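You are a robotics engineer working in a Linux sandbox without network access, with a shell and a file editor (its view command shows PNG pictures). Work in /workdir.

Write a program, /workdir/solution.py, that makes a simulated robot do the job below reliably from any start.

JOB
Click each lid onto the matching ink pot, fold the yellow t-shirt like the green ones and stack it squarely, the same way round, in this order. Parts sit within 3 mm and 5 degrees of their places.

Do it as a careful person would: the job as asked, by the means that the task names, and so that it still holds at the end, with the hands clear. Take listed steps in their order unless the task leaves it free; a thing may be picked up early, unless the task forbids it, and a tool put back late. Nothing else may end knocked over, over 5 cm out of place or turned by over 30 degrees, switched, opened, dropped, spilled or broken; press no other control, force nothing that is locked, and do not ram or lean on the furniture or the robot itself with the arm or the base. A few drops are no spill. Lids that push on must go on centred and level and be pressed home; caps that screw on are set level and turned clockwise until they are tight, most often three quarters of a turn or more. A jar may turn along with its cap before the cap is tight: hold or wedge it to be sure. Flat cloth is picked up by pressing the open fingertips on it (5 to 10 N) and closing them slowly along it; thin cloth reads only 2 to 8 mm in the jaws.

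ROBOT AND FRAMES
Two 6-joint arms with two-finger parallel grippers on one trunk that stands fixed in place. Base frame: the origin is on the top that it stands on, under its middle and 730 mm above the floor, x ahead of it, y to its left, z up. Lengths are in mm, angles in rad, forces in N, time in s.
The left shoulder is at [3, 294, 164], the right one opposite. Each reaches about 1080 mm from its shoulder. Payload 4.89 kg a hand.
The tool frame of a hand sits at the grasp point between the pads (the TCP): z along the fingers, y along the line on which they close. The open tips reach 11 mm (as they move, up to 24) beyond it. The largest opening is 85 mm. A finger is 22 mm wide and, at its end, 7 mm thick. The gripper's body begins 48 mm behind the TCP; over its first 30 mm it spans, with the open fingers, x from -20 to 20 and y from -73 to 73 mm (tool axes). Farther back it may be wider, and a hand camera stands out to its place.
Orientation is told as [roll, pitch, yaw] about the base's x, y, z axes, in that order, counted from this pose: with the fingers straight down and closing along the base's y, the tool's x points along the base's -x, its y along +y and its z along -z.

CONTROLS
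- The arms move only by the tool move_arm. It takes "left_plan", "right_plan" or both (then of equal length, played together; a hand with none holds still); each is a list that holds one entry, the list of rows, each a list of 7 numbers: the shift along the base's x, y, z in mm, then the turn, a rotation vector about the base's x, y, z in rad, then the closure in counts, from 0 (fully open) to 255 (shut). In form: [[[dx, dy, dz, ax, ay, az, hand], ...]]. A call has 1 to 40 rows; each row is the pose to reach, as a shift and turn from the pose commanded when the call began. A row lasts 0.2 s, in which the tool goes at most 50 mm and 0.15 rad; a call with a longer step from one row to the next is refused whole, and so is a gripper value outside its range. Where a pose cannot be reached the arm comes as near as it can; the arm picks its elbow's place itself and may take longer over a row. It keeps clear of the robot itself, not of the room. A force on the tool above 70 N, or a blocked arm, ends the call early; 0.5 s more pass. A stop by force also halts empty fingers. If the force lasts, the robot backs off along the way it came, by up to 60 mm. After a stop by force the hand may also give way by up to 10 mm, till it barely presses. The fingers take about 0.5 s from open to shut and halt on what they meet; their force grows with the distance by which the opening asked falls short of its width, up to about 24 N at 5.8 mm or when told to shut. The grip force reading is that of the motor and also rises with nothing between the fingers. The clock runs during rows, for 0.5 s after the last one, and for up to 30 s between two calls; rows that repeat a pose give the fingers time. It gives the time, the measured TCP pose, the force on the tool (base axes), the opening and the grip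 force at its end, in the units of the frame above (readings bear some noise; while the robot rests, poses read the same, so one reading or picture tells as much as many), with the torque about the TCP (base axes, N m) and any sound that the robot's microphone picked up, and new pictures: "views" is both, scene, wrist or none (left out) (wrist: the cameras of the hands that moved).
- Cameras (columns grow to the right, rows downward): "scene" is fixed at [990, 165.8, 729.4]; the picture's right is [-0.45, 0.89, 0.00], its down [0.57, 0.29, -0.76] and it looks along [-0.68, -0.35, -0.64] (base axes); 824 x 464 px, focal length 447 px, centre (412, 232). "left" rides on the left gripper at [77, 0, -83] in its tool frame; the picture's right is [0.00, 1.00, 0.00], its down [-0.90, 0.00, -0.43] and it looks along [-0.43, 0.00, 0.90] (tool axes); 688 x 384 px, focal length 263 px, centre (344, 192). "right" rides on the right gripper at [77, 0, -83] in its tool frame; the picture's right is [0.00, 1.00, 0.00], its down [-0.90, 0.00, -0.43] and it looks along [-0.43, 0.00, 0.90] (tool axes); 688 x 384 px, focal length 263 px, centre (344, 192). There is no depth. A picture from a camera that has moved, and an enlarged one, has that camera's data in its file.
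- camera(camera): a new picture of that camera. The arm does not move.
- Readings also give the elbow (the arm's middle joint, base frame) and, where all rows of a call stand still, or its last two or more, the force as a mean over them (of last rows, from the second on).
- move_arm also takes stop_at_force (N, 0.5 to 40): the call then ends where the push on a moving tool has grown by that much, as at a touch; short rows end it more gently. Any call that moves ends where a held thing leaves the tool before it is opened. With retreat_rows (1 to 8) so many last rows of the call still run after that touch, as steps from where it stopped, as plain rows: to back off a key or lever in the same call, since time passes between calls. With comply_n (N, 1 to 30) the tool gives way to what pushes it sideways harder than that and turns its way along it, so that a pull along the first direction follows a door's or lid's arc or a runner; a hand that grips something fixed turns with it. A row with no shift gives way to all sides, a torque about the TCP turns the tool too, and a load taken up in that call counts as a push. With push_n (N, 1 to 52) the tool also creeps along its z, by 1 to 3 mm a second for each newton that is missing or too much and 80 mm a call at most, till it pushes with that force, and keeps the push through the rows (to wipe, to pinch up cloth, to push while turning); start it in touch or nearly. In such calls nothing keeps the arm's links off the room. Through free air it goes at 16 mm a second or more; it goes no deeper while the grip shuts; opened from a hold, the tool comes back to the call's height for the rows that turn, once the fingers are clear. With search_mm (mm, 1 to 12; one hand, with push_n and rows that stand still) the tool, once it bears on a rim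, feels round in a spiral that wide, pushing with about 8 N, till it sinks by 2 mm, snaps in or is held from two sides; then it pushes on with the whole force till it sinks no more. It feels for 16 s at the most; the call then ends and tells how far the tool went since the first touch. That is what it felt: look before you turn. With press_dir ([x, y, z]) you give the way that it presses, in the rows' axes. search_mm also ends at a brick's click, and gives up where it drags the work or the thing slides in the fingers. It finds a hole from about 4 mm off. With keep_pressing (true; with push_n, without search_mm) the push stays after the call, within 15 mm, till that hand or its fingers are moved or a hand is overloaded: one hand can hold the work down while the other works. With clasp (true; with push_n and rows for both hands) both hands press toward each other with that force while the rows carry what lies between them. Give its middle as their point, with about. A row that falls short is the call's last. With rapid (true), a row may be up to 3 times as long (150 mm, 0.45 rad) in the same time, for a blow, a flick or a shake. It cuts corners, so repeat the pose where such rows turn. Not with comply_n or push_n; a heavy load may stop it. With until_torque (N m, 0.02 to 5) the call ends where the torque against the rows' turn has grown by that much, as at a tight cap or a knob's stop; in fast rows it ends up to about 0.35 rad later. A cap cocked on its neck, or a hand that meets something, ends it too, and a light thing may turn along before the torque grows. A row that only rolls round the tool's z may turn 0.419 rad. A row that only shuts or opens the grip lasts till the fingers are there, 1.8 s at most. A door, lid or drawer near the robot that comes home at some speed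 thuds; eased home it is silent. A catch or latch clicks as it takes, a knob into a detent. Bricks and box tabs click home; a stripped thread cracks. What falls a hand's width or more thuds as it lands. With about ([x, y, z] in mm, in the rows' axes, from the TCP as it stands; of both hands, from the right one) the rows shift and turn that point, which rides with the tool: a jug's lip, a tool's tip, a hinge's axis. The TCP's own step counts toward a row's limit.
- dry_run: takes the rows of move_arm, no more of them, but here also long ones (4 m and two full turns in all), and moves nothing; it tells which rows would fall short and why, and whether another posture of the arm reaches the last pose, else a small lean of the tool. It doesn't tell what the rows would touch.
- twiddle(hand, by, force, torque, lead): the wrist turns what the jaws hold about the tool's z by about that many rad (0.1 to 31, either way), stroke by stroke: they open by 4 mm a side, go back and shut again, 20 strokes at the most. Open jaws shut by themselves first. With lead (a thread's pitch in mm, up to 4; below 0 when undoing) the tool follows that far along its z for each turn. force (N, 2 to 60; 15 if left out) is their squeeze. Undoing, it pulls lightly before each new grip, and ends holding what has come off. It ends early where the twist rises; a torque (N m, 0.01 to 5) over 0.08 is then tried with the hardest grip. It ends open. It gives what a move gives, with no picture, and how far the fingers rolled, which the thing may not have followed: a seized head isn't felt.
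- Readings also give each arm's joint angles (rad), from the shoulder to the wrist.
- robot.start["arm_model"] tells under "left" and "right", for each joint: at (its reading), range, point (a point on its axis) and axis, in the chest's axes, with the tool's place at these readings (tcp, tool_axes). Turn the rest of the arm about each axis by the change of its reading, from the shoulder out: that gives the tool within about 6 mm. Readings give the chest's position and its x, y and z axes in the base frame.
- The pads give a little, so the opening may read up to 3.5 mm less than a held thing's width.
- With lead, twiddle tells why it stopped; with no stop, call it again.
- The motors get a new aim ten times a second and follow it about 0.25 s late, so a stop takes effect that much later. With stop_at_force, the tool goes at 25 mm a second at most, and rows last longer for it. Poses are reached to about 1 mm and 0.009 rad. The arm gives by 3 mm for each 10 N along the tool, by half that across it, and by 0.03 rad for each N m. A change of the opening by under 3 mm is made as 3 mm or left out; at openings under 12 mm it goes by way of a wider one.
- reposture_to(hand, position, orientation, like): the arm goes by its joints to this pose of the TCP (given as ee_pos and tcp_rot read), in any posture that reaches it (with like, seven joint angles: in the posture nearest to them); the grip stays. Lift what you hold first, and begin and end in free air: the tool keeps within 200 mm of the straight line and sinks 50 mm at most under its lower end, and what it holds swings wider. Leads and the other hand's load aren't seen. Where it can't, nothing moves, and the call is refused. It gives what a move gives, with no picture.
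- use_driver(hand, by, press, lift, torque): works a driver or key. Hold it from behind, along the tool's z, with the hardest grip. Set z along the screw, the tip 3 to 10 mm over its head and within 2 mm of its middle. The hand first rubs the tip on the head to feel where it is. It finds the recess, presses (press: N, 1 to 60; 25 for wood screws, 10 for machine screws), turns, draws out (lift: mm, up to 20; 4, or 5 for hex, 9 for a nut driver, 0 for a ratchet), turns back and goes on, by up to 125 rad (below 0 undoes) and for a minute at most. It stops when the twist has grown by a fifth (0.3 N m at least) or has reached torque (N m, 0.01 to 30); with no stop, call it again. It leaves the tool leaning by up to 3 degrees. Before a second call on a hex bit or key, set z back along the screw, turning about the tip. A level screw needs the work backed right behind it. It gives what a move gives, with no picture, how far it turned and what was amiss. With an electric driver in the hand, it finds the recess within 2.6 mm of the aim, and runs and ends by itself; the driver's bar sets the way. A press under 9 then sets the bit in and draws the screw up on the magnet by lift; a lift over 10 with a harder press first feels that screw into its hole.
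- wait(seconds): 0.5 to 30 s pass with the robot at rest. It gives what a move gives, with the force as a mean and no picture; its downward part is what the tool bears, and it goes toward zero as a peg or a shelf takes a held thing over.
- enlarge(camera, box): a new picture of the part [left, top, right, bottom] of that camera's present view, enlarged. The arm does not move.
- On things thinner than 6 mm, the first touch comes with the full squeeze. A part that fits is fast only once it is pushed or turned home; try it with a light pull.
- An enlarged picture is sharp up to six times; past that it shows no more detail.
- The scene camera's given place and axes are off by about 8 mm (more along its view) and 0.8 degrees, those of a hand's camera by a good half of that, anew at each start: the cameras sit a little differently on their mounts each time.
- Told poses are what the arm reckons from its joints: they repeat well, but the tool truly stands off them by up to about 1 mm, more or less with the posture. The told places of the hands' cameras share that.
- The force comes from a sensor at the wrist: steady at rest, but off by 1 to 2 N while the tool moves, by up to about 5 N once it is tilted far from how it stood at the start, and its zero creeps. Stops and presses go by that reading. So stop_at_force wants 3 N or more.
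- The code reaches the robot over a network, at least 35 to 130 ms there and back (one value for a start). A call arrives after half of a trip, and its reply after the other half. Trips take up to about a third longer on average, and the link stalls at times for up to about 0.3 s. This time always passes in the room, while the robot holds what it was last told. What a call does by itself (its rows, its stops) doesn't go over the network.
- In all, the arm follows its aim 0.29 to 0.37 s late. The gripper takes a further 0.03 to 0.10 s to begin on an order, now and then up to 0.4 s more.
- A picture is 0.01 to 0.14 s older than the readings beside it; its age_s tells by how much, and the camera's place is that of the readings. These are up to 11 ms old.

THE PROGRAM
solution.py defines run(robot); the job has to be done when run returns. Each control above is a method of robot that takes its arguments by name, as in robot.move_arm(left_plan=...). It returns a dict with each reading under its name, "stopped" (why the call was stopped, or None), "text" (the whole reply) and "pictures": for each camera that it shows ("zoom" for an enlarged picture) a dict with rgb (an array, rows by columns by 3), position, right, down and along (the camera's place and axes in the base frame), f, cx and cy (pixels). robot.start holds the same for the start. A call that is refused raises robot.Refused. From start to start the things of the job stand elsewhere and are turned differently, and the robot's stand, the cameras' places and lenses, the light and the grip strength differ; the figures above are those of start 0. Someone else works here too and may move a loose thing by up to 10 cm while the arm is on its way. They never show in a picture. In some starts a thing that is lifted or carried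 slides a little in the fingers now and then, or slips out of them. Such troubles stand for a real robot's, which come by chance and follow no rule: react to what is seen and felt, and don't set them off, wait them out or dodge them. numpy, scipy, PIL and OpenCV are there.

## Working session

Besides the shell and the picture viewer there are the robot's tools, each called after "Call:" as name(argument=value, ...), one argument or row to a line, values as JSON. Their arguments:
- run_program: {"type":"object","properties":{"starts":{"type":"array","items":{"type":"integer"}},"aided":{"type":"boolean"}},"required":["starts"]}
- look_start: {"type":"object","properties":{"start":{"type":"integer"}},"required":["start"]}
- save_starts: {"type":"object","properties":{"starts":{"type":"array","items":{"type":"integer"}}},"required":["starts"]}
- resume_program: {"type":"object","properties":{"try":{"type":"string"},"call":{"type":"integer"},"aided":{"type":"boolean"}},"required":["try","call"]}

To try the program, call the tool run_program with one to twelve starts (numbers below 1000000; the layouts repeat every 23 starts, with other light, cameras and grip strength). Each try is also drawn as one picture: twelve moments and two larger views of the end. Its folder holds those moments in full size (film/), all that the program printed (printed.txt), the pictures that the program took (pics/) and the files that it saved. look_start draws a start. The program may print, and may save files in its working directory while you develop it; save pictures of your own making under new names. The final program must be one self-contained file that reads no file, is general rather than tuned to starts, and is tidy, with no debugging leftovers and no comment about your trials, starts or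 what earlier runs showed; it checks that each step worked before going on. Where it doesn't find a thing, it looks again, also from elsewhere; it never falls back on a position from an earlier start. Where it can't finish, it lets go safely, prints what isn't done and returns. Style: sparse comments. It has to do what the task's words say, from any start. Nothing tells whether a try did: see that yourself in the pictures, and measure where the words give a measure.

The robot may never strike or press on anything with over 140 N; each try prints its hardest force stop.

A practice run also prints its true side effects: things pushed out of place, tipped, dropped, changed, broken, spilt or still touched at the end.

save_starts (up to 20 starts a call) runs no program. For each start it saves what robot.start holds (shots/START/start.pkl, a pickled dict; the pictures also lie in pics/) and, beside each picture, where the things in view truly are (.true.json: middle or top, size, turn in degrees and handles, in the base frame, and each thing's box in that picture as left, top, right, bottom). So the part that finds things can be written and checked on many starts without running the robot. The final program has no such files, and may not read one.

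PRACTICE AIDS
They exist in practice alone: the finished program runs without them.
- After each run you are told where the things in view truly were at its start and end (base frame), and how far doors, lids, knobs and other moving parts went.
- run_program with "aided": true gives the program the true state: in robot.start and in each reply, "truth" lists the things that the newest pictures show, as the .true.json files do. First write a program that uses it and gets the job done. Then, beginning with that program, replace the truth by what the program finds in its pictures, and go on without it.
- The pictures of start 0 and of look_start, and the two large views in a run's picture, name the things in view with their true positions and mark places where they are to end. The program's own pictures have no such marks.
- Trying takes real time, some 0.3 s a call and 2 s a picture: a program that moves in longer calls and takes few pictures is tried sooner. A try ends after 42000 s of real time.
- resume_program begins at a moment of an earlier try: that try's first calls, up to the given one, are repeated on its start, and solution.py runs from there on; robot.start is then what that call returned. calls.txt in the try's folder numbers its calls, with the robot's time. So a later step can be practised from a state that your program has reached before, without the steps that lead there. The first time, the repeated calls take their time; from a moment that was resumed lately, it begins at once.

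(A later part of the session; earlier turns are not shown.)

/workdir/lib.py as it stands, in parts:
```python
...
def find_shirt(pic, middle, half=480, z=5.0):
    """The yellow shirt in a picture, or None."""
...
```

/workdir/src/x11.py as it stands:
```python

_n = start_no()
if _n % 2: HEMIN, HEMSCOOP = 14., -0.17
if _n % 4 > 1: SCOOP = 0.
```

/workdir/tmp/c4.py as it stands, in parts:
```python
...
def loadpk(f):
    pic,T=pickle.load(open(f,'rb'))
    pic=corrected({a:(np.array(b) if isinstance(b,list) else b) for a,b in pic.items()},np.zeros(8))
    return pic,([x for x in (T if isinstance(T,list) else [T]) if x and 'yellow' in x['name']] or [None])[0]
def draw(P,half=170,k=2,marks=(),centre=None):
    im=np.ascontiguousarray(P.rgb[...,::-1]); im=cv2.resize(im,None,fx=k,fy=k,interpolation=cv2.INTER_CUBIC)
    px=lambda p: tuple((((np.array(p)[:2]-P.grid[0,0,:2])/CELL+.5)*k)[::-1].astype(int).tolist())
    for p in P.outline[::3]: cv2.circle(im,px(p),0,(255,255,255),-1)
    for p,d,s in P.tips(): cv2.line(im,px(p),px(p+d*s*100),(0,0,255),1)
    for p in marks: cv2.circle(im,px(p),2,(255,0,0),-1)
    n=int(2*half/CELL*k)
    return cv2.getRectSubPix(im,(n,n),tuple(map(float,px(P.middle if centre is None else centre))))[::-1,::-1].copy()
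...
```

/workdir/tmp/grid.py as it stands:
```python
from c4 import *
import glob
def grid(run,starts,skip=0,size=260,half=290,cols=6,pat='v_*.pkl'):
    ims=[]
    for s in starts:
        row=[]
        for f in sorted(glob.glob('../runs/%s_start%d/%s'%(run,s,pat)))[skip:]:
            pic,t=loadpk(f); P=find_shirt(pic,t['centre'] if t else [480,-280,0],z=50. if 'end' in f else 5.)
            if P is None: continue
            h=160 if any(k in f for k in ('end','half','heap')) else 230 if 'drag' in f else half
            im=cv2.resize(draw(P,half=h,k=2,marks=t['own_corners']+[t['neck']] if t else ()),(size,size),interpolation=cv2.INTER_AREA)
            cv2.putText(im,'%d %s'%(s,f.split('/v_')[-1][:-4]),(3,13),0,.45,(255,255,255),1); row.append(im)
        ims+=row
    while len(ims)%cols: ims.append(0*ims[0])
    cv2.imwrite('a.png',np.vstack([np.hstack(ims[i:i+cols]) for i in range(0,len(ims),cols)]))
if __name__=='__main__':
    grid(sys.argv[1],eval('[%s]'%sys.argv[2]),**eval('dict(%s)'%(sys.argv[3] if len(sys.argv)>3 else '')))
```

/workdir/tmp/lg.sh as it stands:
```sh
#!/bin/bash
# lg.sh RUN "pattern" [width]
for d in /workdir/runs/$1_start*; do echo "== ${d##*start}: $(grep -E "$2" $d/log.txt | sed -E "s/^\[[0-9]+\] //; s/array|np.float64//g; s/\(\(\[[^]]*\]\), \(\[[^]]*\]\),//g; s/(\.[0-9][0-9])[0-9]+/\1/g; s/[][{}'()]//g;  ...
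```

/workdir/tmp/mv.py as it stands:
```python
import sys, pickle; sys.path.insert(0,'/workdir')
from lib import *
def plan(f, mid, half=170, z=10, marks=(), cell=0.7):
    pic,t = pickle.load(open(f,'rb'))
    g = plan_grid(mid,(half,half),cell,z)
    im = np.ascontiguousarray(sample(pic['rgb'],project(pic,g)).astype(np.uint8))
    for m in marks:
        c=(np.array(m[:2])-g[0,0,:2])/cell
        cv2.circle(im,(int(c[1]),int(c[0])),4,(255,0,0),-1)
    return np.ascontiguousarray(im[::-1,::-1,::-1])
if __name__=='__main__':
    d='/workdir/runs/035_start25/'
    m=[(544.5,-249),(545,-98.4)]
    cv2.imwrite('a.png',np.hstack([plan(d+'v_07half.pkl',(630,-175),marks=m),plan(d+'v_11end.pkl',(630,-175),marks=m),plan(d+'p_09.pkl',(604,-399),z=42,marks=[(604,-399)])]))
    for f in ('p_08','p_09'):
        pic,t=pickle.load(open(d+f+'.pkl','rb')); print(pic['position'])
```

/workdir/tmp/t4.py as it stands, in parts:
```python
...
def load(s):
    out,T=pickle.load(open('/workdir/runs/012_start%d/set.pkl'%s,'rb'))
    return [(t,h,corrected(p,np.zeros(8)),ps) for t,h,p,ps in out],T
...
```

Call:
run_program(
  starts=[92,93,94,95,96,98,99,101,102,103,110,112],
  aided=true,
)

```text
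start 92: the program ran to its end; ended at 565 s after 266 calls; force stops 0; side effects: none; picture: runs/037_start92/film.png
truly, at the start (base frame, mm): ink pot strip middle [421.0, 100.0, 21.0], turned 91.0 degrees; green pot lid middle [356.0, 183.0, 11.0], turned 91.0 degrees; blue pot lid middle [542.0, 163.0, 11.0], turned 146.0 degrees; red pot lid middle [255.0, 172.0, 9.0], turned 127.0 degrees; purple pot lid middle [482.0, 186.0, 11.0], turned 91.0 degrees; black pot lid middle [419.0, 184.0, 11.0], turned 91.0 degrees; yellow t-shirt middle [176.0, -604.0, 33.0], its own corners (two of the hem, then the upper outer ends) [[132.0, -580.0, 1.0], [196.0, -594.0, 1.0], [263.0, -602.0, 1.0], [106.0, -630.0, 1.0]], the middle of its top edge [219.0, -609.0, 40.0], 18% lying open; folded green t-shirt middle [463.0, -613.0, 31.0], turned 87.0 degrees; folded green t-shirt middle [464.0, -613.0, 10.0], turned 84.0 degrees; inking mat middle [420.0, 142.0, 3.0], turned 91.0 degrees
truly, at the end (base frame, mm): ink pot strip middle [424.0, 102.0, 21.0], turned 91.0 degrees; green pot lid middle [528.0, 105.0, 33.0], turned 93.0 degrees; blue pot lid middle [476.0, 103.0, 33.0], turned 116.0 degrees; red pot lid middle [424.0, 102.0, 33.0], turned 132.0 degrees; purple pot lid middle [372.0, 101.0, 33.0], turned 92.0 degrees; black pot lid middle [320.0, 100.0, 33.0], turned 93.0 degrees; yellow t-shirt middle [484.0, -605.0, 55.0], its own corners (two of the hem, then the upper outer ends) [[392.0, -619.0, 47.0], [421.0, -526.0, 48.0], [445.0, -626.0, 60.0], [458.0, -577.0, 58.0]], the middle of its top edge [362.0, -614.0, 43.0], 29% lying open; folded green t-shirt middle [469.0, -608.0, 31.0], turned 90.0 degrees; folded green t-shirt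 middle [470.0, -609.0, 10.0], turned 88.0 degrees
Done.

start 93: the program ran to its end; ended at 551 s after 238 calls; force stops 0; side effects: none; picture: runs/037_start93/film.png
truly, at the start (base frame, mm): ink pot strip middle [530.0, 91.0, 21.0], turned 93.0 degrees; green pot lid middle [462.0, 211.0, 10.0], turned -52.0 degrees; blue pot lid middle [652.0, 180.0, 11.0], turned 93.0 degrees; red pot lid middle [373.0, 165.0, 11.0], turned -83.0 degrees; purple pot lid middle [589.0, 178.0, 11.0], turned 93.0 degrees; black pot lid middle [531.0, 165.0, 11.0], turned 26.0 degrees; yellow t-shirt middle [280.0, -581.0, 33.0], its own corners (two of the hem, then the upper outer ends) [[230.0, -579.0, 1.0], [294.0, -563.0, 1.0], [357.0, -540.0, 1.0], [229.0, -636.0, 1.0]], the middle of its top edge [321.0, -566.0, 40.0], 19% lying open; inking mat middle [528.0, 133.0, 3.0], turned 93.0 degrees; folded green t-shirt middle [564.0, -623.0, 31.0], turned 83.0 degrees; folded green t-shirt middle [566.0, -620.0, 10.0], turned 81.0 degrees
truly, at the end (base frame, mm): ink pot strip middle [532.0, 93.0, 21.0], turned 93.0 degrees; green pot lid middle [636.0, 97.0, 33.0], turned -140.0 degrees; blue pot lid middle [584.0, 95.0, 33.0], turned 95.0 degrees; red pot lid middle [532.0, 93.0, 33.0], turned -79.0 degrees; purple pot lid middle [480.0, 90.0, 33.0], turned 95.0 degrees; black pot lid middle [428.0, 88.0, 33.0], turned 26.0 degrees; yellow t-shirt middle [578.0, -617.0, 56.0], its own corners (two of the hem, then the upper outer ends) [[482.0, -658.0, 51.0], [521.0, -543.0, 53.0], [542.0, -637.0, 58.0], [535.0, -575.0, 51.0]], the middle of its top edge [457.0, -608.0, 43.0], 29% lying open; folded green t-shirt middle [568.0, -622.0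, 31.0], turned 84.0 degrees; folded green t-shirt middle [563.0, -617.0, 10.0], turned 83.0 degrees
Done.

start 94: the program ran to its end; ended at 928 s after 357 calls; force stops 0; side effects: none; picture: runs/037_start94/film.png
truly, at the start (base frame, mm): ink pot strip middle [571.0, 111.0, 21.0], turned 107.0 degrees; green pot lid middle [486.0, 173.0, 11.0], turned 107.0 degrees; blue pot lid middle [697.0, 220.0, 11.0], turned -17.0 degrees; red pot lid middle [426.0, 154.0, 11.0], turned 107.0 degrees; purple pot lid middle [607.0, 210.0, 11.0], turned 107.0 degrees; black pot lid middle [547.0, 191.0, 11.0], turned 107.0 degrees; yellow t-shirt middle [323.0, -590.0, 33.0], its own corners (two of the hem, then the upper outer ends) [[276.0, -573.0, 1.0], [342.0, -577.0, 1.0], [409.0, -574.0, 1.0], [258.0, -628.0, 1.0]], the middle of its top edge [367.0, -587.0, 39.0], 18% lying open; inking mat middle [559.0, 151.0, 3.0], turned 107.0 degrees; folded green t-shirt middle [611.0, -579.0, 31.0], turned 93.0 degrees; folded green t-shirt middle [612.0, -584.0, 10.0], turned 90.0 degrees
truly, at the end (base frame, mm): ink pot strip middle [575.0, 111.0, 21.0], turned 107.0 degrees; green pot lid middle [674.0, 141.0, 33.0], turned 109.0 degrees; blue pot lid middle [624.0, 126.0, 33.0], turned -16.0 degrees; red pot lid middle [575.0, 111.0, 33.0], turned 110.0 degrees; purple pot lid middle [525.0, 96.0, 33.0], turned 109.0 degrees; black pot lid middle [475.0, 80.0, 33.0], turned 109.0 degrees; yellow t-shirt middle [670.0, -594.0, 56.0], its own corners (two of the hem, then the upper outer ends) [[569.0, -631.0, 49.0], [582.0, -550.0, 53.0], [643.0, -628.0, 63.0], [632.0, -554.0, 61.0]], the middle of its top edge [556.0, -588.0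, 43.0], 27% lying open; folded green t-shirt middle [657.0, -597.0, 31.0], turned 91.0 degrees; folded green t-shirt middle [647.0, -595.0, 10.0], turned 89.0 degrees
Done.

start 95: the program ran to its end; ended at 569 s after 236 calls; force stops 0; side effects: none; picture: runs/037_start95/film.png
truly, at the start (base frame, mm): ink pot strip middle [255.0, 85.0, 21.0], turned -92.0 degrees; green pot lid middle [324.0, 193.0, 11.0], turned -7.0 degrees; blue pot lid middle [394.0, 186.0, 11.0], turned -46.0 degrees; red pot lid middle [262.0, 172.0, 11.0], turned -152.0 degrees; purple pot lid middle [448.0, 97.0, 11.0], turned 8.0 degrees; black pot lid middle [528.0, 94.0, 11.0], turned 163.0 degrees; yellow t-shirt middle [169.0, -639.0, 33.0], its own corners (two of the hem, then the upper outer ends) [[120.0, -630.0, 1.0], [185.0, -624.0, 1.0], [251.0, -610.0, 1.0], [110.0, -686.0, 1.0]], the middle of its top edge [211.0, -630.0, 39.0], 18% lying open; folded green t-shirt middle [481.0, -642.0, 31.0], turned 92.0 degrees; folded green t-shirt middle [482.0, -646.0, 10.0], turned 89.0 degrees; inking mat middle [412.0, 135.0, 3.0], turned 89.0 degrees
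truly, at the end (base frame, mm): ink pot strip middle [258.0, 87.0, 21.0], turned -91.0 degrees; green pot lid middle [154.0, 89.0, 33.0], turned -11.0 degrees; blue pot lid middle [206.0, 88.0, 33.0], turned -48.0 degrees; red pot lid middle [258.0, 87.0, 33.0], turned -154.0 degrees; purple pot lid middle [310.0, 86.0, 33.0], turned 6.0 degrees; black pot lid middle [362.0, 85.0, 33.0], turned 161.0 degrees; yellow t-shirt middle [497.0, -630.0, 57.0], its own corners (two of the hem, then the upper outer ends) [[408.0, -712.0, 47.0], [418.0, -575.0, 57.0], [463.0, -653.0, 62.0], [448.0, -617.0, 53.0]], the middle of its top edge [379.0, -631.0, 43.0], 28% lying open; folded green t-shirt middle [484.0, -635.0, 31.0], turned 96.0 degrees; folded green t-shirt middle [483.0, -640.0, 10.0], turned 94.0 degrees
Done.

start 96: the program ran to its end; ended at 556 s after 265 calls; force stops 0; side effects: none; picture: runs/037_start96/film.png
truly, at the start (base frame, mm): ink pot strip middle [607.0, 89.0, 21.0], turned 90.0 degrees; green pot lid middle [546.0, 150.0, 11.0], turned 177.0 degrees; blue pot lid middle [763.0, 192.0, 10.0], turned -157.0 degrees; red pot lid middle [488.0, 190.0, 11.0], turned 165.0 degrees; purple pot lid middle [662.0, 162.0, 11.0], turned -152.0 degrees; black pot lid middle [606.0, 173.0, 11.0], turned 90.0 degrees; yellow t-shirt middle [362.0, -603.0, 33.0], its own corners (two of the hem, then the upper outer ends) [[317.0, -581.0, 1.0], [382.0, -592.0, 1.0], [449.0, -597.0, 1.0], [293.0, -633.0, 1.0]], the middle of its top edge [406.0, -605.0, 39.0], 18% lying open; folded green t-shirt middle [671.0, -627.0, 31.0], turned 94.0 degrees; inking mat middle [607.0, 131.0, 3.0], turned 90.0 degrees; folded green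 t-shirt middle [670.0, -633.0, 10.0], turned 91.0 degrees
truly, at the end (base frame, mm): ink pot strip middle [610.0, 87.0, 21.0], turned 90.0 degrees; green pot lid middle [714.0, 88.0, 33.0], turned -171.0 degrees; blue pot lid middle [662.0, 88.0, 33.0], turned -170.0 degrees; red pot lid middle [610.0, 87.0, 33.0], turned 165.0 degrees; purple pot lid middle [558.0, 87.0, 33.0], turned -151.0 degrees; black pot lid middle [506.0, 86.0, 33.0], turned 91.0 degrees; yellow t-shirt middle [689.0, -619.0, 55.0], its own corners (two of the hem, then the upper outer ends) [[584.0, -682.0, 49.0], [596.0, -535.0, 48.0], [667.0, -606.0, 48.0], [692.0, -605.0, 47.0]], the middle of its top edge [578.0, -650.0, 44.0], 30% lying open; folded green t-shirt middle [672.0, -626.0, 31.0], turned 96.0 degrees; folded green t-shirt middle [668.0, -630.0, 10.0], turned 94.0 degrees
Done.

start 98: the program ran to its end; ended at 566 s after 247 calls; force stops 0; side effects: none; picture: runs/037_start98/film.png
truly, at the start (base frame, mm): ink pot strip middle [613.0, 102.0, 21.0], turned 84.0 degrees; green pot lid middle [559.0, 192.0, 11.0], turned 84.0 degrees; blue pot lid middle [741.0, 210.0, 10.0], turned -19.0 degrees; red pot lid middle [496.0, 199.0, 11.0], turned 84.0 degrees; purple pot lid middle [684.0, 179.0, 11.0], turned 84.0 degrees; black pot lid middle [621.0, 186.0, 11.0], turned 84.0 degrees; yellow t-shirt middle [360.0, -648.0, 33.0], its own corners (two of the hem, then the upper outer ends) [[311.0, -636.0, 1.0], [377.0, -634.0, 1.0], [443.0, -624.0, 1.0], [298.0, -691.0, 1.0]], the middle of its top edge [403.0, -642.0, 40.0], 18% lying open; inking mat middle [617.0, 144.0, 3.0], turned 84.0 degrees; folded green t-shirt middle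 [663.0, -622.0, 31.0], turned 97.0 degrees
truly, at the end (base frame, mm): ink pot strip middle [617.0, 102.0, 21.0], turned 84.0 degrees; green pot lid middle [720.0, 91.0, 33.0], turned 75.0 degrees; blue pot lid middle [669.0, 97.0, 33.0], turned -102.0 degrees; red pot lid middle [617.0, 102.0, 33.0], turned 78.0 degrees; purple pot lid middle [565.0, 108.0, 33.0], turned 77.0 degrees; black pot lid middle [514.0, 113.0, 33.0], turned 78.0 degrees; yellow t-shirt middle [674.0, -614.0, 56.0], its own corners (two of the hem, then the upper outer ends) [[574.0, -668.0, 51.0], [595.0, -556.0, 50.0], [658.0, -618.0, 51.0], [649.0, -581.0, 56.0]], the middle of its top edge [559.0, -640.0, 44.0], 29% lying open; folded green t-shirt middle [662.0, -621.0, 31.0], turned 97.0 degrees; folded green t-shirt middle [659.0, -627.0, 10.0], turned 95.0 degrees
Done.

start 99: the program ran to its end; ended at 490 s after 229 calls; force stops 0; side effects: none; picture: runs/037_start99/film.png
truly, at the start (base frame, mm): ink pot strip middle [579.0, 74.0, 21.0], turned 100.0 degrees; green pot lid middle [502.0, 146.0, 11.0], turned 100.0 degrees; blue pot lid middle [716.0, 180.0, 11.0], turned 130.0 degrees; red pot lid middle [418.0, 107.0, 11.0], turned -110.0 degrees; purple pot lid middle [626.0, 168.0, 11.0], turned 100.0 degrees; black pot lid middle [552.0, 173.0, 11.0], turned 104.0 degrees; yellow t-shirt middle [336.0, -602.0, 33.0], its own corners (two of the hem, then the upper outer ends) [[294.0, -575.0, 1.0], [357.0, -594.0, 1.0], [423.0, -605.0, 1.0], [264.0, -624.0, 1.0]], the middle of its top edge [379.0, -609.0, 39.0], 18% lying open; inking mat middle [572.0, 116.0, 3.0], turned 100.0 degrees; folded green t-shirt middle [613.0,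 -605.0, 31.0], turned 89.0 degrees; folded green t-shirt middle [615.0, -607.0, 10.0], turned 87.0 degrees
truly, at the end (base frame, mm): ink pot strip middle [582.0, 73.0, 21.0], turned 100.0 degrees; green pot lid middle [685.0, 92.0, 33.0], turned 85.0 degrees; blue pot lid middle [633.0, 83.0, 33.0], turned 126.0 degrees; red pot lid middle [582.0, 73.0, 33.0], turned -115.0 degrees; purple pot lid middle [531.0, 64.0, 33.0], turned 95.0 degrees; black pot lid middle [480.0, 55.0, 33.0], turned 114.0 degrees; yellow t-shirt middle [639.0, -596.0, 57.0], its own corners (two of the hem, then the upper outer ends) [[533.0, -667.0, 58.0], [572.0, -562.0, 57.0], [602.0, -594.0, 59.0], [602.0, -554.0, 69.0]], the middle of its top edge [524.0, -605.0, 43.0], 28% lying open; folded green t-shirt middle [618.0, -598.0, 31.0], turned 92.0 degrees; folded green t-shirt middle [619.0, -601.0, 10.0], turned 91.0 degrees
Done.

start 101: the program ran to its end; ended at 1140 s after 447 calls; force stops 0; side effects: none; picture: runs/037_start101/film.png
truly, at the start (base frame, mm): ink pot strip middle [683.0, 73.0, 21.0], turned -82.0 degrees; green pot lid middle [756.0, 159.0, 11.0], turned 53.0 degrees; blue pot lid middle [761.0, 234.0, 9.0], turned 130.0 degrees; red pot lid middle [498.0, 161.0, 11.0], turned -51.0 degrees; purple pot lid middle [670.0, 220.0, 11.0], turned -82.0 degrees; black pot lid middle [623.0, 185.0, 11.0], turned 94.0 degrees; yellow t-shirt middle [355.0, -662.0, 33.0], its own corners (two of the hem, then the upper outer ends) [[306.0, -651.0, 1.0], [371.0, -647.0, 1.0], [437.0, -636.0, 1.0], [295.0, -707.0, 1.0]], the middle of its top edge [397.0, -654.0, 39.0], 18% lying open; inking mat middle [626.0, 143.0, 3.0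], turned 94.0 degrees; folded green t-shirt middle [671.0, -594.0, 31.0], turned 95.0 degrees; folded green t-shirt middle [671.0, -599.0, 10.0], turned 92.0 degrees
truly, at the end (base frame, mm): ink pot strip middle [686.0, 74.0, 21.0], turned -81.0 degrees; green pot lid middle [583.0, 59.0, 33.0], turned 47.0 degrees; blue pot lid middle [634.0, 66.0, 33.0], turned 49.0 degrees; red pot lid middle [686.0, 74.0, 33.0], turned -58.0 degrees; purple pot lid middle [737.0, 82.0, 33.0], turned -90.0 degrees; black pot lid middle [788.0, 90.0, 33.0], turned 88.0 degrees; yellow t-shirt middle [714.0, -597.0, 55.0], its own corners (two of the hem, then the upper outer ends) [[623.0, -651.0, 49.0], [628.0, -515.0, 51.0], [683.0, -637.0, 53.0], [678.0, -563.0, 47.0]], the middle of its top edge [598.0, -600.0, 43.0], 29% lying open; folded green t-shirt middle [699.0, -602.0, 31.0], turned 96.0 degrees; folded green t-shirt middle [688.0, -604.0, 10.0], turned 93.0 degrees
Done.

start 102: the program ran to its end; ended at 572 s after 264 calls; force stops 0; side effects: none; picture: runs/037_start102/film.png
truly, at the start (base frame, mm): ink pot strip middle [483.0, 113.0, 21.0], turned -86.0 degrees; green pot lid middle [357.0, 194.0, 11.0], turned 92.0 degrees; blue pot lid middle [544.0, 216.0, 11.0], turned -79.0 degrees; red pot lid middle [294.0, 191.0, 11.0], turned 92.0 degrees; purple pot lid middle [420.0, 220.0, 11.0], turned -174.0 degrees; black pot lid middle [300.0, 130.0, 11.0], turned 77.0 degrees; yellow t-shirt middle [153.0, -660.0, 33.0], its own corners (two of the hem, then the upper outer ends) [[104.0, -652.0, 1.0], [168.0, -644.0, 1.0], [234.0, -629.0, 1.0], [95.0, -708.0, 1.0]], the middle of its top edge [195.0, -650.0, 40.0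], 18% lying open; folded green t-shirt middle [473.0, -608.0, 31.0], turned 92.0 degrees; folded green t-shirt middle [475.0, -612.0, 10.0], turned 90.0 degrees; inking mat middle [422.0, 154.0, 3.0], turned 92.0 degrees
truly, at the end (base frame, mm): ink pot strip middle [483.0, 114.0, 21.0], turned -85.0 degrees; green pot lid middle [379.0, 106.0, 33.0], turned 97.0 degrees; blue pot lid middle [431.0, 110.0, 33.0], turned -74.0 degrees; red pot lid middle [483.0, 114.0, 33.0], turned 102.0 degrees; purple pot lid middle [535.0, 119.0, 33.0], turned -169.0 degrees; black pot lid middle [587.0, 123.0, 33.0], turned 42.0 degrees; yellow t-shirt middle [495.0, -597.0, 52.0], its own corners (two of the hem, then the upper outer ends) [[393.0, -722.0, 26.0], [404.0, -527.0, 50.0], [461.0, -629.0, 62.0], [454.0, -583.0, 53.0]], the middle of its top edge [389.0, -619.0, 47.0], 31% lying open; folded green t-shirt middle [484.0, -601.0, 31.0], turned 97.0 degrees; folded green t-shirt middle [483.0, -606.0, 10.0], turned 95.0 degrees
Done.

start 103: the program ran to its end; ended at 502 s after 234 calls; force stops 0; side effects: none; picture: runs/037_start103/film.png
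truly, at the start (base frame, mm): ink pot strip middle [527.0, 98.0, 21.0], turned 90.0 degrees; green pot lid middle [363.0, 99.0, 9.0], turned 14.0 degrees; blue pot lid middle [645.0, 161.0, 11.0], turned -71.0 degrees; red pot lid middle [407.0, 197.0, 11.0], turned 55.0 degrees; purple pot lid middle [590.0, 182.0, 11.0], turned 90.0 degrees; black pot lid middle [527.0, 182.0, 11.0], turned 90.0 degrees; yellow t-shirt middle [264.0, -613.0, 33.0], its own corners (two of the hem, then the upper outer ends) [[217.0, -598.0, 1.0], [282.0, -600.0, 1.0], [349.0, -595.0, 1.0], [200.0, -652.0, 1.0]], the middle of its top edge [308.0, -609.0, 40.0], 19% lying open; inking mat middle [527.0, 140.0, 3.0], turned 90.0 degrees; folded green t-shirt middle [560.0, -557.0, 31.0], turned 94.0 degrees; folded green t-shirt middle [560.0, -562.0, 10.0], turned 91.0 degrees
truly, at the end (base frame, mm): ink pot strip middle [528.0, 100.0, 21.0], turned 90.0 degrees; green pot lid middle [632.0, 100.0, 33.0], turned 13.0 degrees; blue pot lid middle [580.0, 100.0, 33.0], turned -101.0 degrees; red pot lid middle [528.0, 100.0, 33.0], turned 55.0 degrees; purple pot lid middle [476.0, 100.0, 33.0], turned 90.0 degrees; black pot lid middle [424.0, 100.0, 33.0], turned 90.0 degrees; yellow t-shirt middle [577.0, -550.0, 55.0], its own corners (two of the hem, then the upper outer ends) [[496.0, -646.0, 43.0], [518.0, -476.0, 43.0], [550.0, -567.0, 57.0], [524.0, -537.0, 49.0]], the middle of its top edge [454.0, -562.0, 43.0], 31% lying open; folded green t-shirt middle [565.0, -550.0, 31.0], turned 96.0 degrees; folded green t-shirt middle [565.0, -556.0, 10.0], turned 95.0 degrees
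Done.

start 110: the program ran to its end; ended at 577 s after 254 calls; force stops 0; side effects: none; picture: runs/037_start110/film.png
truly, at the start (base frame, mm): ink pot strip middle [674.0, 120.0, 21.0], turned 71.0 degrees; green pot lid middle [582.0, 232.0, 11.0], turned 86.0 degrees; blue pot lid middle [771.0, 234.0, 11.0], turned -158.0 degrees; red pot lid middle [506.0, 231.0, 11.0], turned 54.0 degrees; purple pot lid middle [708.0, 224.0, 11.0], turned 86.0 degrees; black pot lid middle [645.0, 228.0, 11.0], turned 86.0 degrees; yellow t-shirt middle [342.0, -646.0, 33.0], its own corners (two of the hem, then the upper outer ends) [[299.0, -622.0, 1.0], [362.0, -636.0, 1.0], [429.0, -644.0, 1.0], [272.0, -672.0, 1.0]], the middle of its top edge [385.0, -651.0, 40.0], 18% lying open; inking mat middle [642.0, 186.0, 3.0], turned 86.0 degrees
truly, at the end (base frame, mm): ink pot strip middle [676.0, 121.0, 21.0], turned 72.0 degrees; green pot lid middle [775.0, 88.0, 33.0], turned 82.0 degrees; blue pot lid middle [725.0, 105.0, 33.0], turned -162.0 degrees; red pot lid middle [676.0, 121.0, 33.0], turned 50.0 degrees; purple pot lid middle [627.0, 137.0, 33.0], turned 83.0 degrees; black pot lid middle [577.0, 154.0, 33.0], turned 82.0 degrees; yellow t-shirt middle [682.0, -628.0, 55.0], its own corners (two of the hem, then the upper outer ends) [[586.0, -667.0, 49.0], [603.0, -554.0, 49.0], [665.0, -638.0, 58.0], [634.0, -596.0, 58.0]], the middle of its top edge [566.0, -610.0, 43.0], 28% lying open; folded green t-shirt middle [669.0, -629.0, 31.0], turned 91.0 degrees; folded green t-shirt middle [667.0, -629.0, 10.0], turned 89.0 degrees
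Done.

start 112: the program ran to its end; ended at 1021 s after 393 calls; force stops 0; side effects: none; picture: runs/037_start112/film.png
truly, at the start (base frame, mm): ink pot strip middle [368.0, 100.0, 21.0], turned -78.0 degrees; green pot lid middle [415.0, 198.0, 11.0], turned 77.0 degrees; blue pot lid middle [532.0, 72.0, 11.0], turned -92.0 degrees; red pot lid middle [354.0, 212.0, 11.0], turned 77.0 degrees; purple pot lid middle [538.0, 169.0, 11.0], turned 77.0 degrees; black pot lid middle [592.0, 151.0, 11.0], turned -76.0 degrees; yellow t-shirt middle [197.0, -632.0, 33.0], its own corners (two of the hem, then the upper outer ends) [[157.0, -602.0, 1.0], [218.0, -625.0, 1.0], [283.0, -642.0, 1.0], [124.0, -648.0, 1.0]], the middle of its top edge [239.0, -642.0, 40.0], 19% lying open; folded green t-shirt middle [513.0, -621.0, 31.0], turned 87.0 degrees; folded green t-shirt middle [515.0, -621.0, 10.0], turned 85.0 degrees; inking mat middle [467.0, 143.0, 3.0], turned 77.0 degrees
truly, at the end (base frame, mm): ink pot strip middle [365.0, 98.0, 21.0], turned -82.0 degrees; green pot lid middle [262.0, 84.0, 33.0], turned 73.0 degrees; blue pot lid middle [314.0, 91.0, 33.0], turned -98.0 degrees; red pot lid middle [365.0, 98.0, 33.0], turned 70.0 degrees; purple pot lid middle [417.0, 105.0, 33.0], turned 71.0 degrees; black pot lid middle [468.0, 112.0, 33.0], turned -84.0 degrees; yellow t-shirt middle [544.0, -613.0, 55.0], its own corners (two of the hem, then the upper outer ends) [[460.0, -727.0, 52.0], [466.0, -533.0, 23.0], [503.0, -646.0, 59.0], [483.0, -668.0, 49.0]], the middle of its top edge [421.0, -604.0, 41.0], 30% lying open; folded green t-shirt middle [537.0, -633.0, 31.0], turned 93.0 degrees; folded green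 t-shirt middle [523.0, -629.0, 10.0], turned 91.0 degrees
Done.
```

```bash
cd /workdir; mkdir -p old/src_037; cp src/*.py old/src_037/; cd tmp; cat > en.py <<'E'
# en.py RUN tag : last picture with this tag for every start, with the pile's outline
from mv import *
import glob,re
run,tag=sys.argv[1:3]; H=int(sys.argv[3]) if len(sys.argv)>3 else 250; which=int(sys.argv[4]) if len(sys.argv)>4 else -1
ims=[]
for d in sorted(glob.glob('../runs/%s_start*'%run),key=lambda d:int(d.split('start')[-1])):
    fs=sorted(glob.glob(d+'/v_*%s.pkl'%tag))
    if not fs: continue
    f=fs[which]; pic,t=pickle.load(open(f,'rb')); z=58 if tag=='end' else 10
    c=t[0]['centre'] if t else find_shirt(pic,pic['position'],z=z).middle
    half=160 if tag in('end','half') else 250
    im=plan(f,c[:2],half=half,z=z,cell=2*half/H)[:H,:H].copy()
    cv2.putText(im,'%s n%d z%d'%(d.split('start')[-1],len(fs),t[0]['top_z'] if t else 0),(3,13),0,.45,(255,255,255),1); ims.append(im)
cols=1500//H; ims+=[0*ims[0]]*(-len(ims)%cols)
cv2.imwrite('a.png',np.vstack([np.hstack(ims[i:i+cols]) for i in range(0,len(ims),cols)]))
E
python en.py 037 end; ./lg.sh 037 "misfit|truth home" 330
```

```text
== 101: misfit 7.3 -0.1 6. -1.3 3.3 -5.8 9.5 0.3;truth home corners 84.0, 123.0, 102.0, -78.0, -84.0, -101.0, -87.0, 104.0 neck 12.5 -100.2 top 78.0 699.0, -602.0, 6.0, 688.0, -604.0, 3.0;
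== 102: misfit -15.2 -24.3 14.5 5.4 -8.6 -4.4 -0. 4.2;misfit -6. -8.5 12. 9.5 3. -4.4 5.4 -2. ;truth home corners 100.0, 110.0, 103.0, -84.0, -109.0, -105.0, -96.0, 102.0 neck -6.3 -96.5 top 76.0 484.0, -601.0, 7.0, 483.0, -606.0, 5.0;
== 103: misfit -5.1 -2. -2.9 0.2 -2.9 8.6 -5.3 6.1;truth home corners 89.0, 116.0, 85.0, -108.0, -97.0, -98.0, -94.0, 104.0 neck -0.3 -111.6 top 79.0 565.0, -550.0, 6.0, 565.0, -556.0, 5.0;
== 110: misfit 11. -11.7 10.3 -12.4 -10.3 -9.6 8.4 9.1;truth home corners 107.0, -80.0, -89.0, -101.0, -91.0, 106.0, 77.0, 116.0 neck 20.8 -102.7 top 83.0 669.0, -629.0, 1.0, 667.0, -629.0, -1.0;
== 112: misfit 0.6 -1.6 10.7 8.5 -10.6 1.3 -8.9 3.1;truth home corners 106.0, -90.0, -55.0, -111.0, -68.0, 102.0, 104.0, 110.0 neck 35. -114.3 top 77.0 537.0, -633.0, 3.0, 523.0, -629.0, 1.0;
== 92: misfit -0.7 -2. 5.2 3.8 -9.4 3.8 -8.2 5. ;truth home corners 87.0, 106.0, 98.0, -95.0, -86.0, -95.0, -77.0, 106.0 neck -6. -107. top 79.0 469.0, -608.0, 0.0, 470.0, -609.0, -2.0;
== 93: misfit -0.8 3.9 2.5 7.2 -6.1 2. -9.9 -1.9;truth home corners 89.0, -111.0, -91.0, -100.0, -81.0, 108.0, 98.0, 109.0 neck 2.3 -111.9 top 78.0 568.0, -622.0, -6.0, 563.0, -617.0, -7.0;
== 94: misfit 12.1 5. -0. -7.1 0.5 -5.1 6.4 0.7;truth home corners 95.0, -83.0, -85.0, -103.0, -91.0, 95.0, 76.0, 117.0 neck 10.8 -100.8 top 77.0 657.0, -597.0, 1.0, 647.0, -595.0, -1.0;
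== 95: misfit 11.4 -9.2 9.3 -11.3 -13.5 -12. 3.5 5. ;truth home corners 93.0, 112.0, 109.0, -81.0, -73.0, -103.0, -91.0, 96.0 neck 15. -104. top 86.0 484.0, -635.0, 6.0, 483.0, -640.0, 4.0;
== 96: misfit -1.7 -3.3 14.9 13.3 -1.6 1. -0.1 2.5;truth home corners 95.0, 112.0, 95.0, -93.0, -87.0, -88.0, -96.0, 98.0 neck -14. -96. top 77.0 672.0, -626.0, 6.0, 668.0, -630.0, 4.0;
== 98: misfit 7.8 -5.7 13.2 -0.3 -12.1 -8.9 -0.7 2.6;truth home corners 86.0, 113.0, 94.0, -98.0, -61.0, -112.0, -86.0, 99.0 neck -6.3 -104.5 top 77.0 662.0, -621.0, 7.0, 659.0, -627.0, 5.0;
== 99: misfit -5.5 2.1 -7.5 0.1 6.5 3.6 0.1 -2.8;truth home corners 96.0, 119.0, 89.0, -88.0, -98.0, -79.0, -93.0, 102.0 neck -3.7 -94.2 top 83.0 618.0, -598.0, 2.0;
```

View /workdir/tmp/a.png

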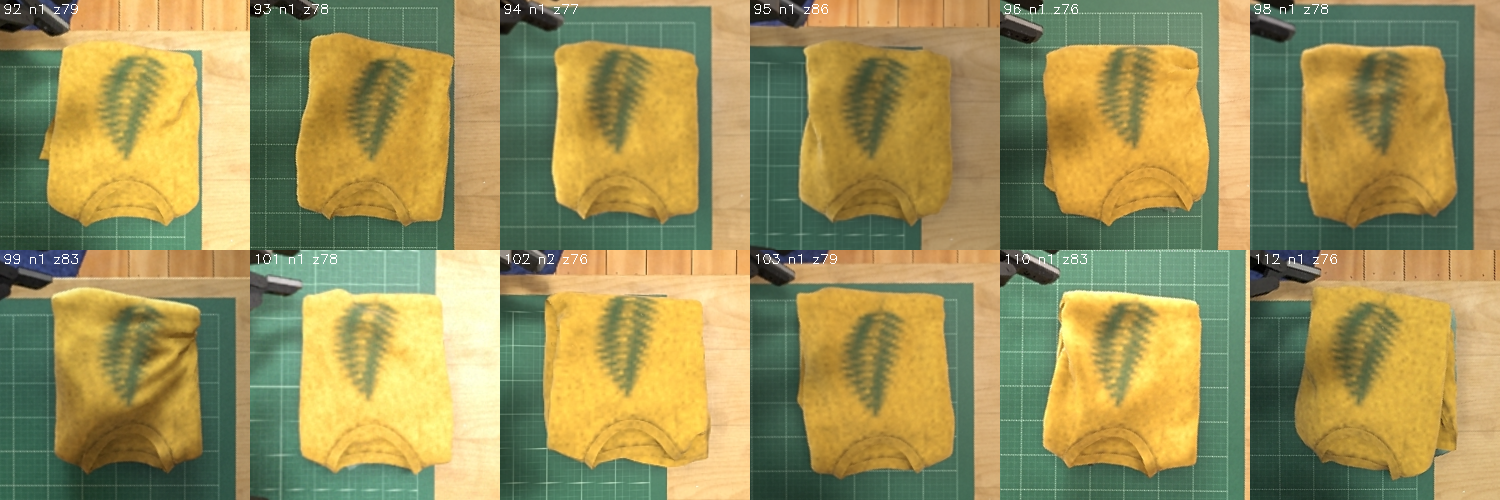

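```bash
cd /workdir/tmp; cat > sm.py <<'E'
import re,glob,sys
for d in sorted(glob.glob('/workdir/runs/%s_start*'%sys.argv[1]),key=lambda d:int(d.split('start')[-1])):
    if len(sys.argv)>2 and d.split('start')[-1] not in sys.argv[2].split(','): continue
    out=[]; on=False
    for l in open(d+'/log.txt'):
        w=re.sub(r'array|np.float64|[\[\](){},]',' ',l).split()
        if len(w)<2: continue
        k=w[1]
        if k=='table': on=True; out.append('(%s)'%w[0])
        if not on: continue
        if k=='pinch': out.append('/'.join(re.findall(r"\]\), ([\d.]+)\)",l)))
        elif k=='body': out.append('B%s:%s/%s%s'%(w[2][1:],w[3].rstrip('.'),w[4].rstrip('.'),'P'*(float(w[5])>400)) if float(w[2])>.8 else 'B-')
        elif k in('draw','forward','span','bulge'): out.append('%s%.0f'%(k[:3],float(w[2])))
        elif k in('strip','bundle'): out.append('%s%.0fx%.0f'%(k[:2],float(w[2]),float(w[3])))
        elif k=='shove': out.append('sh%.0f,%.0f'%(float(w[4]),float(w[5])))
        elif k=='end': out.append('(%s)'%w[0])
        elif k=='note': out.append('_'.join(w[2:]))
        if 'left the tool' in l: out.append('SLIP')
        elif k=='move' and w[2]=='False' and 'grown' not in l and 'touch' not in l and 'push' not in l: out.append('STOP:'+l[l.rfind("['"):][2:70].strip())
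        if 'Error' in l or 'Unfinished:' in l: out.append(l.strip()[-70:])
    print(d.split('start')[-1],' '.join(out))
E
python sm.py 037
```

```text
92 (312) B- 3.6 B- 4.1/4.4 STOP: spa464 dra252 4.4/3.2 B.99:22/3 for62 2.7/3.2 B.99:11/7 2.7/3.2 2.0/3.2 bul23 2.7 bul15 3.6 bul5 st437x168 4.1/1.5 bu218x182 sh10,180 8.0/7.7 bu232x189 sh-10,-180 (5072)
93 (272) B- 4.3 B- 7.6/7.6 STOP: spa465 dra260 3.6/3.3 B.98:20/4 5.0/3.3 3.6/3.3 bul1 st432x182 2.6/2.3 bu219x192 sh-89,10 sh20,179 5.9/7.6 bu229x188 sh-20,-179 sh90,-10 (4120)
94 (297) B- 8.2 B- 8.2/7.5 STOP: spa456 B- 6.1/4.8 STOP: spa492 B- 4.1/6.1 STOP: spa457 B.99:87/14P 2.4/2.7 STOP:left hand out of reach, approached as far as the arm can: row 10 (ro spa292 B- 3.7/3.1 STOP: spa455 B- 4.8/3.1 STOP: spa459 STOP: B- 4.1/3.1 STOP: spa458 B- 4.1/4.4 STOP: spa364 B.9:31/3 3.7/3.7 STOP: spa491 dra249 5.1/2.7 B.98:15/4 4.4/2.7 3.7/3.1 bul3 st438x181 2.7/5.4 STOP: bu217x181 sh-90,-7 sh-16,199 8.2/7.5 bu221x181 sh2,-181 sh91,1 (8181)
95 (311) B- 4.0 B- 4.0/6.8 STOP: spa456 dra246 4.8/2.8 B.98:20/3 for58 2.0/2.8 B.98:12/5 4.8/3.6 3.2/3.2 bul15 2.8 bul7 st435x175 3.2/4.0 bu217x189 sh-9,160 7.2/7.2 bu222x184 sh9,-160 (5207)
96 (319) B- 3.6 B- 8.5/4.8 STOP: spa453 dra260 4.0/2.9 B.97:134/3 for164 3.2/3.2 B.97:16/7 4.0 4.0 4.0/3.2 bul5 st440x192 3.2/3.6 bu209x202 sh-60,-5 sh-18,219 8.8/8.1 bu223x201 sh18,-219 sh60,5 (4917)
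98 (320) B- 3.6 B- 7.9/7.2 STOP: spa465 dra243 4.0/2.3 B.99:31/5 for61 2.9/3.2 B.0:5/7 4.0/2.9 3.6/3.2 bul1 st444x188 2.9/3.6 bu214x200 sh-30,-3 sh-25,218 7.9/6.8 bu224x190 sh25,-219 sh30,4 (4927)
99 (288) B- 2.8 B- 6.8/5.5 STOP: spa451 dra252 3.2/2.5 B.98:21/3 for56 2.5/2.5 B.98:12/5 2.8/3.2 2.8/3.2 bul2 st433x188 2.8/3.5 bu221x193 sh2,220 8.0/6.8 bu216x181 sh-2,-220 (4549)
101 (330) B- 3.6 B- 4.8/7.6 STOP: spa455 dra260 3.2/2.8 B.94:168/3 for198 3.6/3.6 B.86:119/13 dra279 3.6/2.8 B.85:82/18 3.6/4.1 STOP: spa364 B.96:29/6P 3.2/4.1 STOP: spa512 B- 4.3/3.2 STOP: spa341 B.94:43/20 2.0/2.8 STOP:right hand out of reach, approached as far as the arm can: row 11 (r spa401 B- 5.2/4.1 STOP:right hand out of reach, approached as far as the arm can: row 11 (r spa402 B.99:122/14 dra289 2.8/3.2 B.99:127/14 dra297 for222 3.6/4.3 B.98:117/16 dra281 2.8/2.8 B.99:119/17 4.3/3.6 STOP:stops so far: 2', "stopped in row 8 (left hand): the force on the to spa352 B.91:22/2 8.0/3.2 STOP:stops so far: 2', "stopped in row 15 (left hand): the force on the t spa486 dra198 2.8/2.8 B.0:10/4 2.8/3.2 3.2/3.6 bul3 st439x185 3.2/2.0 bu216x191 sh-119,-12 sh-16,159 8.4/6.9 bu222x186 sh11,-149 sh107,8 (8728)
102 (304) B- 3.2 B- 4.8/8.0 STOP: spa460 dra260 3.2/3.5 B.99:45/10 dra125 for86 2.6/3.8 B.0:40/12 dra119 2.9/2.9 B.0:16/4 for111 3.2/3.5 B.99:9/6 2.9/3.2 3.2/1.9 bul5 st440x191 1.9/1.6 bu220x206 sh-5,120 4.8/6.1 bu226x214 6.1/5.1 bu214x202 sh5,-120 (5841)
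103 (300) B- 4.0 B- 7.6/4.3 STOP: spa460 dra260 2.9/2.2 B.98:21/4 4.3/3.2 2.9/2.5 bul4 st432x194 2.2/2.5 bu226x198 sh-10,160 6.1/6.5 bu235x188 sh10,-160 (4290)
110 (299) B- 4.7 B- 5.5/4.7 STOP: spa457 dra260 3.1/2.3 B.95:164/17 for190 1.2/2.7 B.99:36/14 dra115 2.3/2.3 B.99:9/2 3.9/4.3 2.3/2.7 bul6 st439x179 3.1/3.5 bu213x182 sh-90,0 sh0,260 7.0/7.0 bu223x184 sh-0,-261 sh91,-0 (4871)
112 (312) B- 4.8 B- 7.2/6.8 STOP: spa468 B- 6.8/3.2 STOP: spa486 B- 3.6 B- 3.6/5.1 STOP: spa343 B.84:52/36P 5.1/4.4 STOP: spa409 B- 4.4/3.6 STOP:left hand out of reach, approached as far as the arm can: row 10 (ro B- 7.2 B- 3.2/7.6 STOP: spa500 B- 5.1/8.4 STOP: spa404 B.86:133/17 dra106 4.0/2.9 B.93:135/16 2.9/3.2 STOP: spa306 B.94:19/9P 2.9/2.1 STOP: spa309 B.0:13/2 4.0/2.9 B.0:34/5 for50 2.9/3.2 B.0:8/4 2.9/2.9 4.0/2.1 bul7 st433x184 1.5/3.6 bu223x187 sh4,160 6.1/7.2 bu237x195 sh-4,-160 (9182)
```

```bash
cd /workdir/tmp; grep -h "the force on the t" ../runs/037_start101/log.txt | sed -E "s/array//g; s/ +/ /g" | cut -c1-330; grep -h "move False" ../runs/037_start92/log.txt | cut -c150-400; cat > sq.py <<'E'
# sq.py RUN start:first:count ... : plan views and peeks in order
from grid import *
import os
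ims=[]; H=int(os.environ.get('H',215))
for a in sys.argv[2:]:
    s,first,n=map(int,a.split(':'))
    fs=sorted(glob.glob('../runs/%s_start%d/[vz]_*'%(sys.argv[1],s)),key=lambda f:os.path.basename(f)[2:])
    if os.environ.get('NOZ'): fs=[f for f in fs if '/v_' in f]
    for f in fs[first:first+n]:
        n=os.path.basename(f)
        if n[0]=='z':
            im=cv2.imread(f); h,w=im.shape[:2]; im=im[:,(w-h)//2:(w+h)//2]
        else:
            pic,t=loadpk(f); P=find_shirt(pic,t['centre'] if t else [480,-280,0],z=5.)
            if P is None: continue
            im=draw(P,half=170 if P.area<50000 else 280,k=2,marks=t['own_corners']+[t['neck']] if t else ())
        im=cv2.resize(im,(H,H),interpolation=cv2.INTER_AREA); cv2.putText(im,'%d %s'%(s,n[2:-4]),(3,13),0,.45,(255,255,255),1); ims.append(im)
cols=1505//H; ims+=[0*ims[0]]*(-len(ims)%cols)
cv2.imwrite('a.png',np.vstack([np.hstack(ims[i:i+cols]) for i in range(0,len(ims),cols)]))
E
python sq.py 037 94:0:7 112:0:7 101:1:7
```

```text
[1462] move False {'left': (([469.7, 27.1, 357.1]), 4.3, ([-0.5, -2.4, 0.6])), 'right': (([ 469.6, -428.1, 355.3]), 4.8, ([-0.2, 2.4, -0.8]))} ["stopped in row 18 (right hand): the force on the tool changed by as much as was asked; the commanded pose now lies on the row's line, as far along as "]
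[3242] move False {'left': (([ 155.4, -262.8, 443.3]), 3.6, ([ 0.9, -2.8, 0.2])), 'right': (([ 342.8, -574.9, 446.2]), 4.1, ([-2. , 2.6, -0.5]))} ["stopped in row 9 (left hand): the force on the tool changed by as much as was asked; the commanded pose now lies on the row's line, as far along as th"]
[4537] move False {'right': (([ 785.3, -203.4, 443.9]), 4.1, ([-0.7, 2.1, 0.7])), 'left': (([579.1, 68.4, 444.9]), 3.2, ([ 1.1, -2. , -0.8]))} ["stopped in row 8 (left hand): the force on the tool changed by as much as was asked; the commanded pose now lies on the row's line, as far along as th"]
[7024] move False {'left': (([ 158.1, -268.2, 443.6]), 4.1, ([-0.2, -1.4, -0.4])), 'right': (([ 339.1, -569.9, 445.4]), 3.6, ([-0.9, 1.9, -0.1]))} ['stops so far: 2', "stopped in row 8 (left hand): the force on the tool changed by as much as was asked; the commanded pose now lies on the row's line, as far along as th"]
[7488] move False {'right': (([ 457.8, -454.3, 355.9]), 3.6, ([ 0.5, 2.9, -0.8])), 'left': (([458.3, 31.4, 353.7]), 2.8, ([-0.5, -3.2, -1.8]))} ['stops so far: 2', "stopped in row 15 (left hand): the force on the tool changed by as much as was asked; the commanded pose now lies on the row's line, as far along as t"]
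, 2.2, 0.3]))} ["stopped in row 19 (right hand): the force on the tool changed by as much as was asked; the commanded pose now lies on the row's line, as far along as "]
```

View /workdir/tmp/a.png

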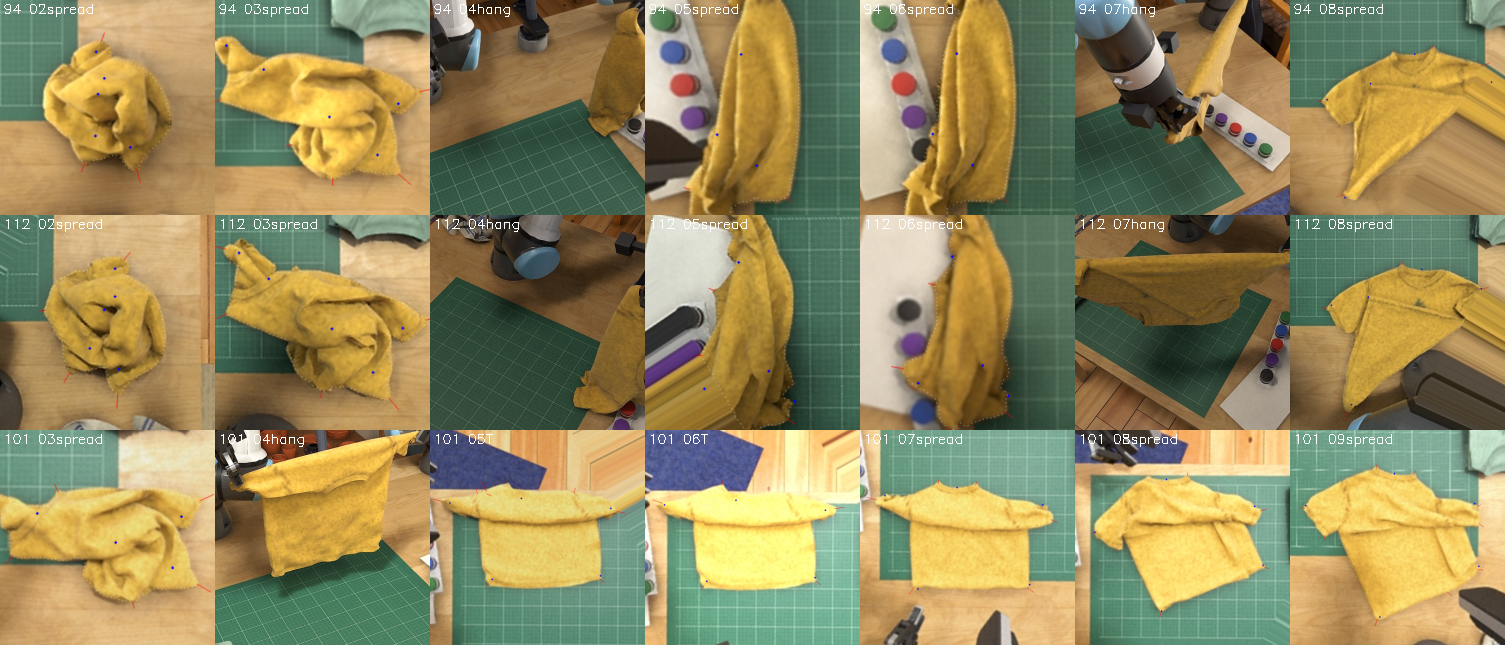

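```bash
cd /workdir/tmp; for s in 94 112 93; do grep -A6 "\] pair" ../runs/037_start$s/log.txt | head -8 | grep -v ready | sed -E "s/array//g; s/[][{}'()]//g; s/ +/ /g" | cut -c1-200; echo; done; grep -m1 -A2 "\] span" ../runs/037_start94/log.txt | sed -E "s/array//g; s/[][{}'()]//g; s/ +/ /g" | cut -c1-200; NOZ=1 python sq.py 037 101:7:14
```

```text
895 pair cuff2:17, cuff3:38 apart 331
1235 pinch left: 1. , 0. , 0.6, 1. , 488.3, -317.5, 2.3, 8.2, right: 1. , 0. , -0.3, 1. , 411.9, -615. , 3.1, 7.5 
1388 move True left: 416.1, -28.7, 355.8, 5.1, 0.9, -0.8, -2. , right: 415.6, -323.5, 356.7, 7.1, 0. , -0.3, -0.1 
1560 move False left: 415.8, 51.6, 354.9, 5.1, 1. , 0.2, -2.3, right: 416.4, -404.8, 356.9, 0.0, -0.2, -0.4, 0. "stopped in row 19 right hand: the force on the tool changed by as much as was asked; th
1560 span 456.36629997067513 450
1665 move True left: 526.2, 47.5, 272.2, 5.1, 0.2, -0.2, -1.7, right: 525.8, -401.3, 271.4, 0.0, -0.6, 0. , 0. 
--

863 pair cuff2:22, cuff3:38 apart 335
1198 pinch left: 1. , 0. , 0.3, 1. , 393.5, -373.1, 1.3, 7.2, right: 0. , 0. , -0.3, 1. , 276. , -660.6, 3.9, 6.8 
1360 move True left: 317.1, -26.8, 354.9, 4.4, -0.4, 0.1, 0.7, right: 319.3, -326. , 356.2, 6.5, -0.1, -0.2, -1.3 
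1529 move False left: 317.6, 57.4, 355.2, 4.4, -0.6, 0.9, 0.7, right: 319.6, -411.1, 356.2, 0.0, -0.1, 0. , -1.6 "stopped in row 20 right hand: the force on the tool changed by as much as was asked; t
1529 span 468.43225607382055 450
1640 move True left: 429. , 54.5, 272.2, 4.4, -0.5, -0.1, 0.6, right: 428. , -408.2, 270.7, 0.0, -0.1, 0. , -1.3 
--

755 pair cuff2:18, cuff3:38 apart 333
1079 pinch left: 0. , 0. , 0.3, 1. , 467.2, -326. , 4.3, 7.6, right: 0. , 0. , -0.3, 1. , 351.9, -615.5, 3.2, 7.6 
1245 move True left: 369. , -23.2, 355.2, 5.0, -0.5, -0.5, -0.9, right: 367.5, -323. , 357.6, 4.3, -1.1, -0.1, 0. 
1407 move False left: 369.5, 59.4, 354.4, 5.0, -0.9, -3.3, -0.9, right: 367.3, -405.1, 356.6, 4.3, -0.5, 2.1, 0.3 "stopped in row 20 right hand: the force on the tool changed by as much as was asked; 
1407 span 464.525793747016 450
1507 move True left: 480.4, 53.9, 271.5, 5.0, -0.8, -2.2, -0.3, right: 476.5, -403.2, 272.3, 4.3, -1. , 1.4, 0.3 

1560 span 456.36629997067513 450
1665 move True left: 526.2, 47.5, 272.2, 5.1, 0.2, -0.2, -1.7, right: 525.8, -401.3, 271.4, 0.0, -0.6, 0. , 0. 
1831 move True left: 725.6, 47.9, 15. , 5.1, 1.1, -0.5, -1.9, right: 725.5, -401.9, 13.5, 0.0, -0.4, -0.2, 0.9 
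```

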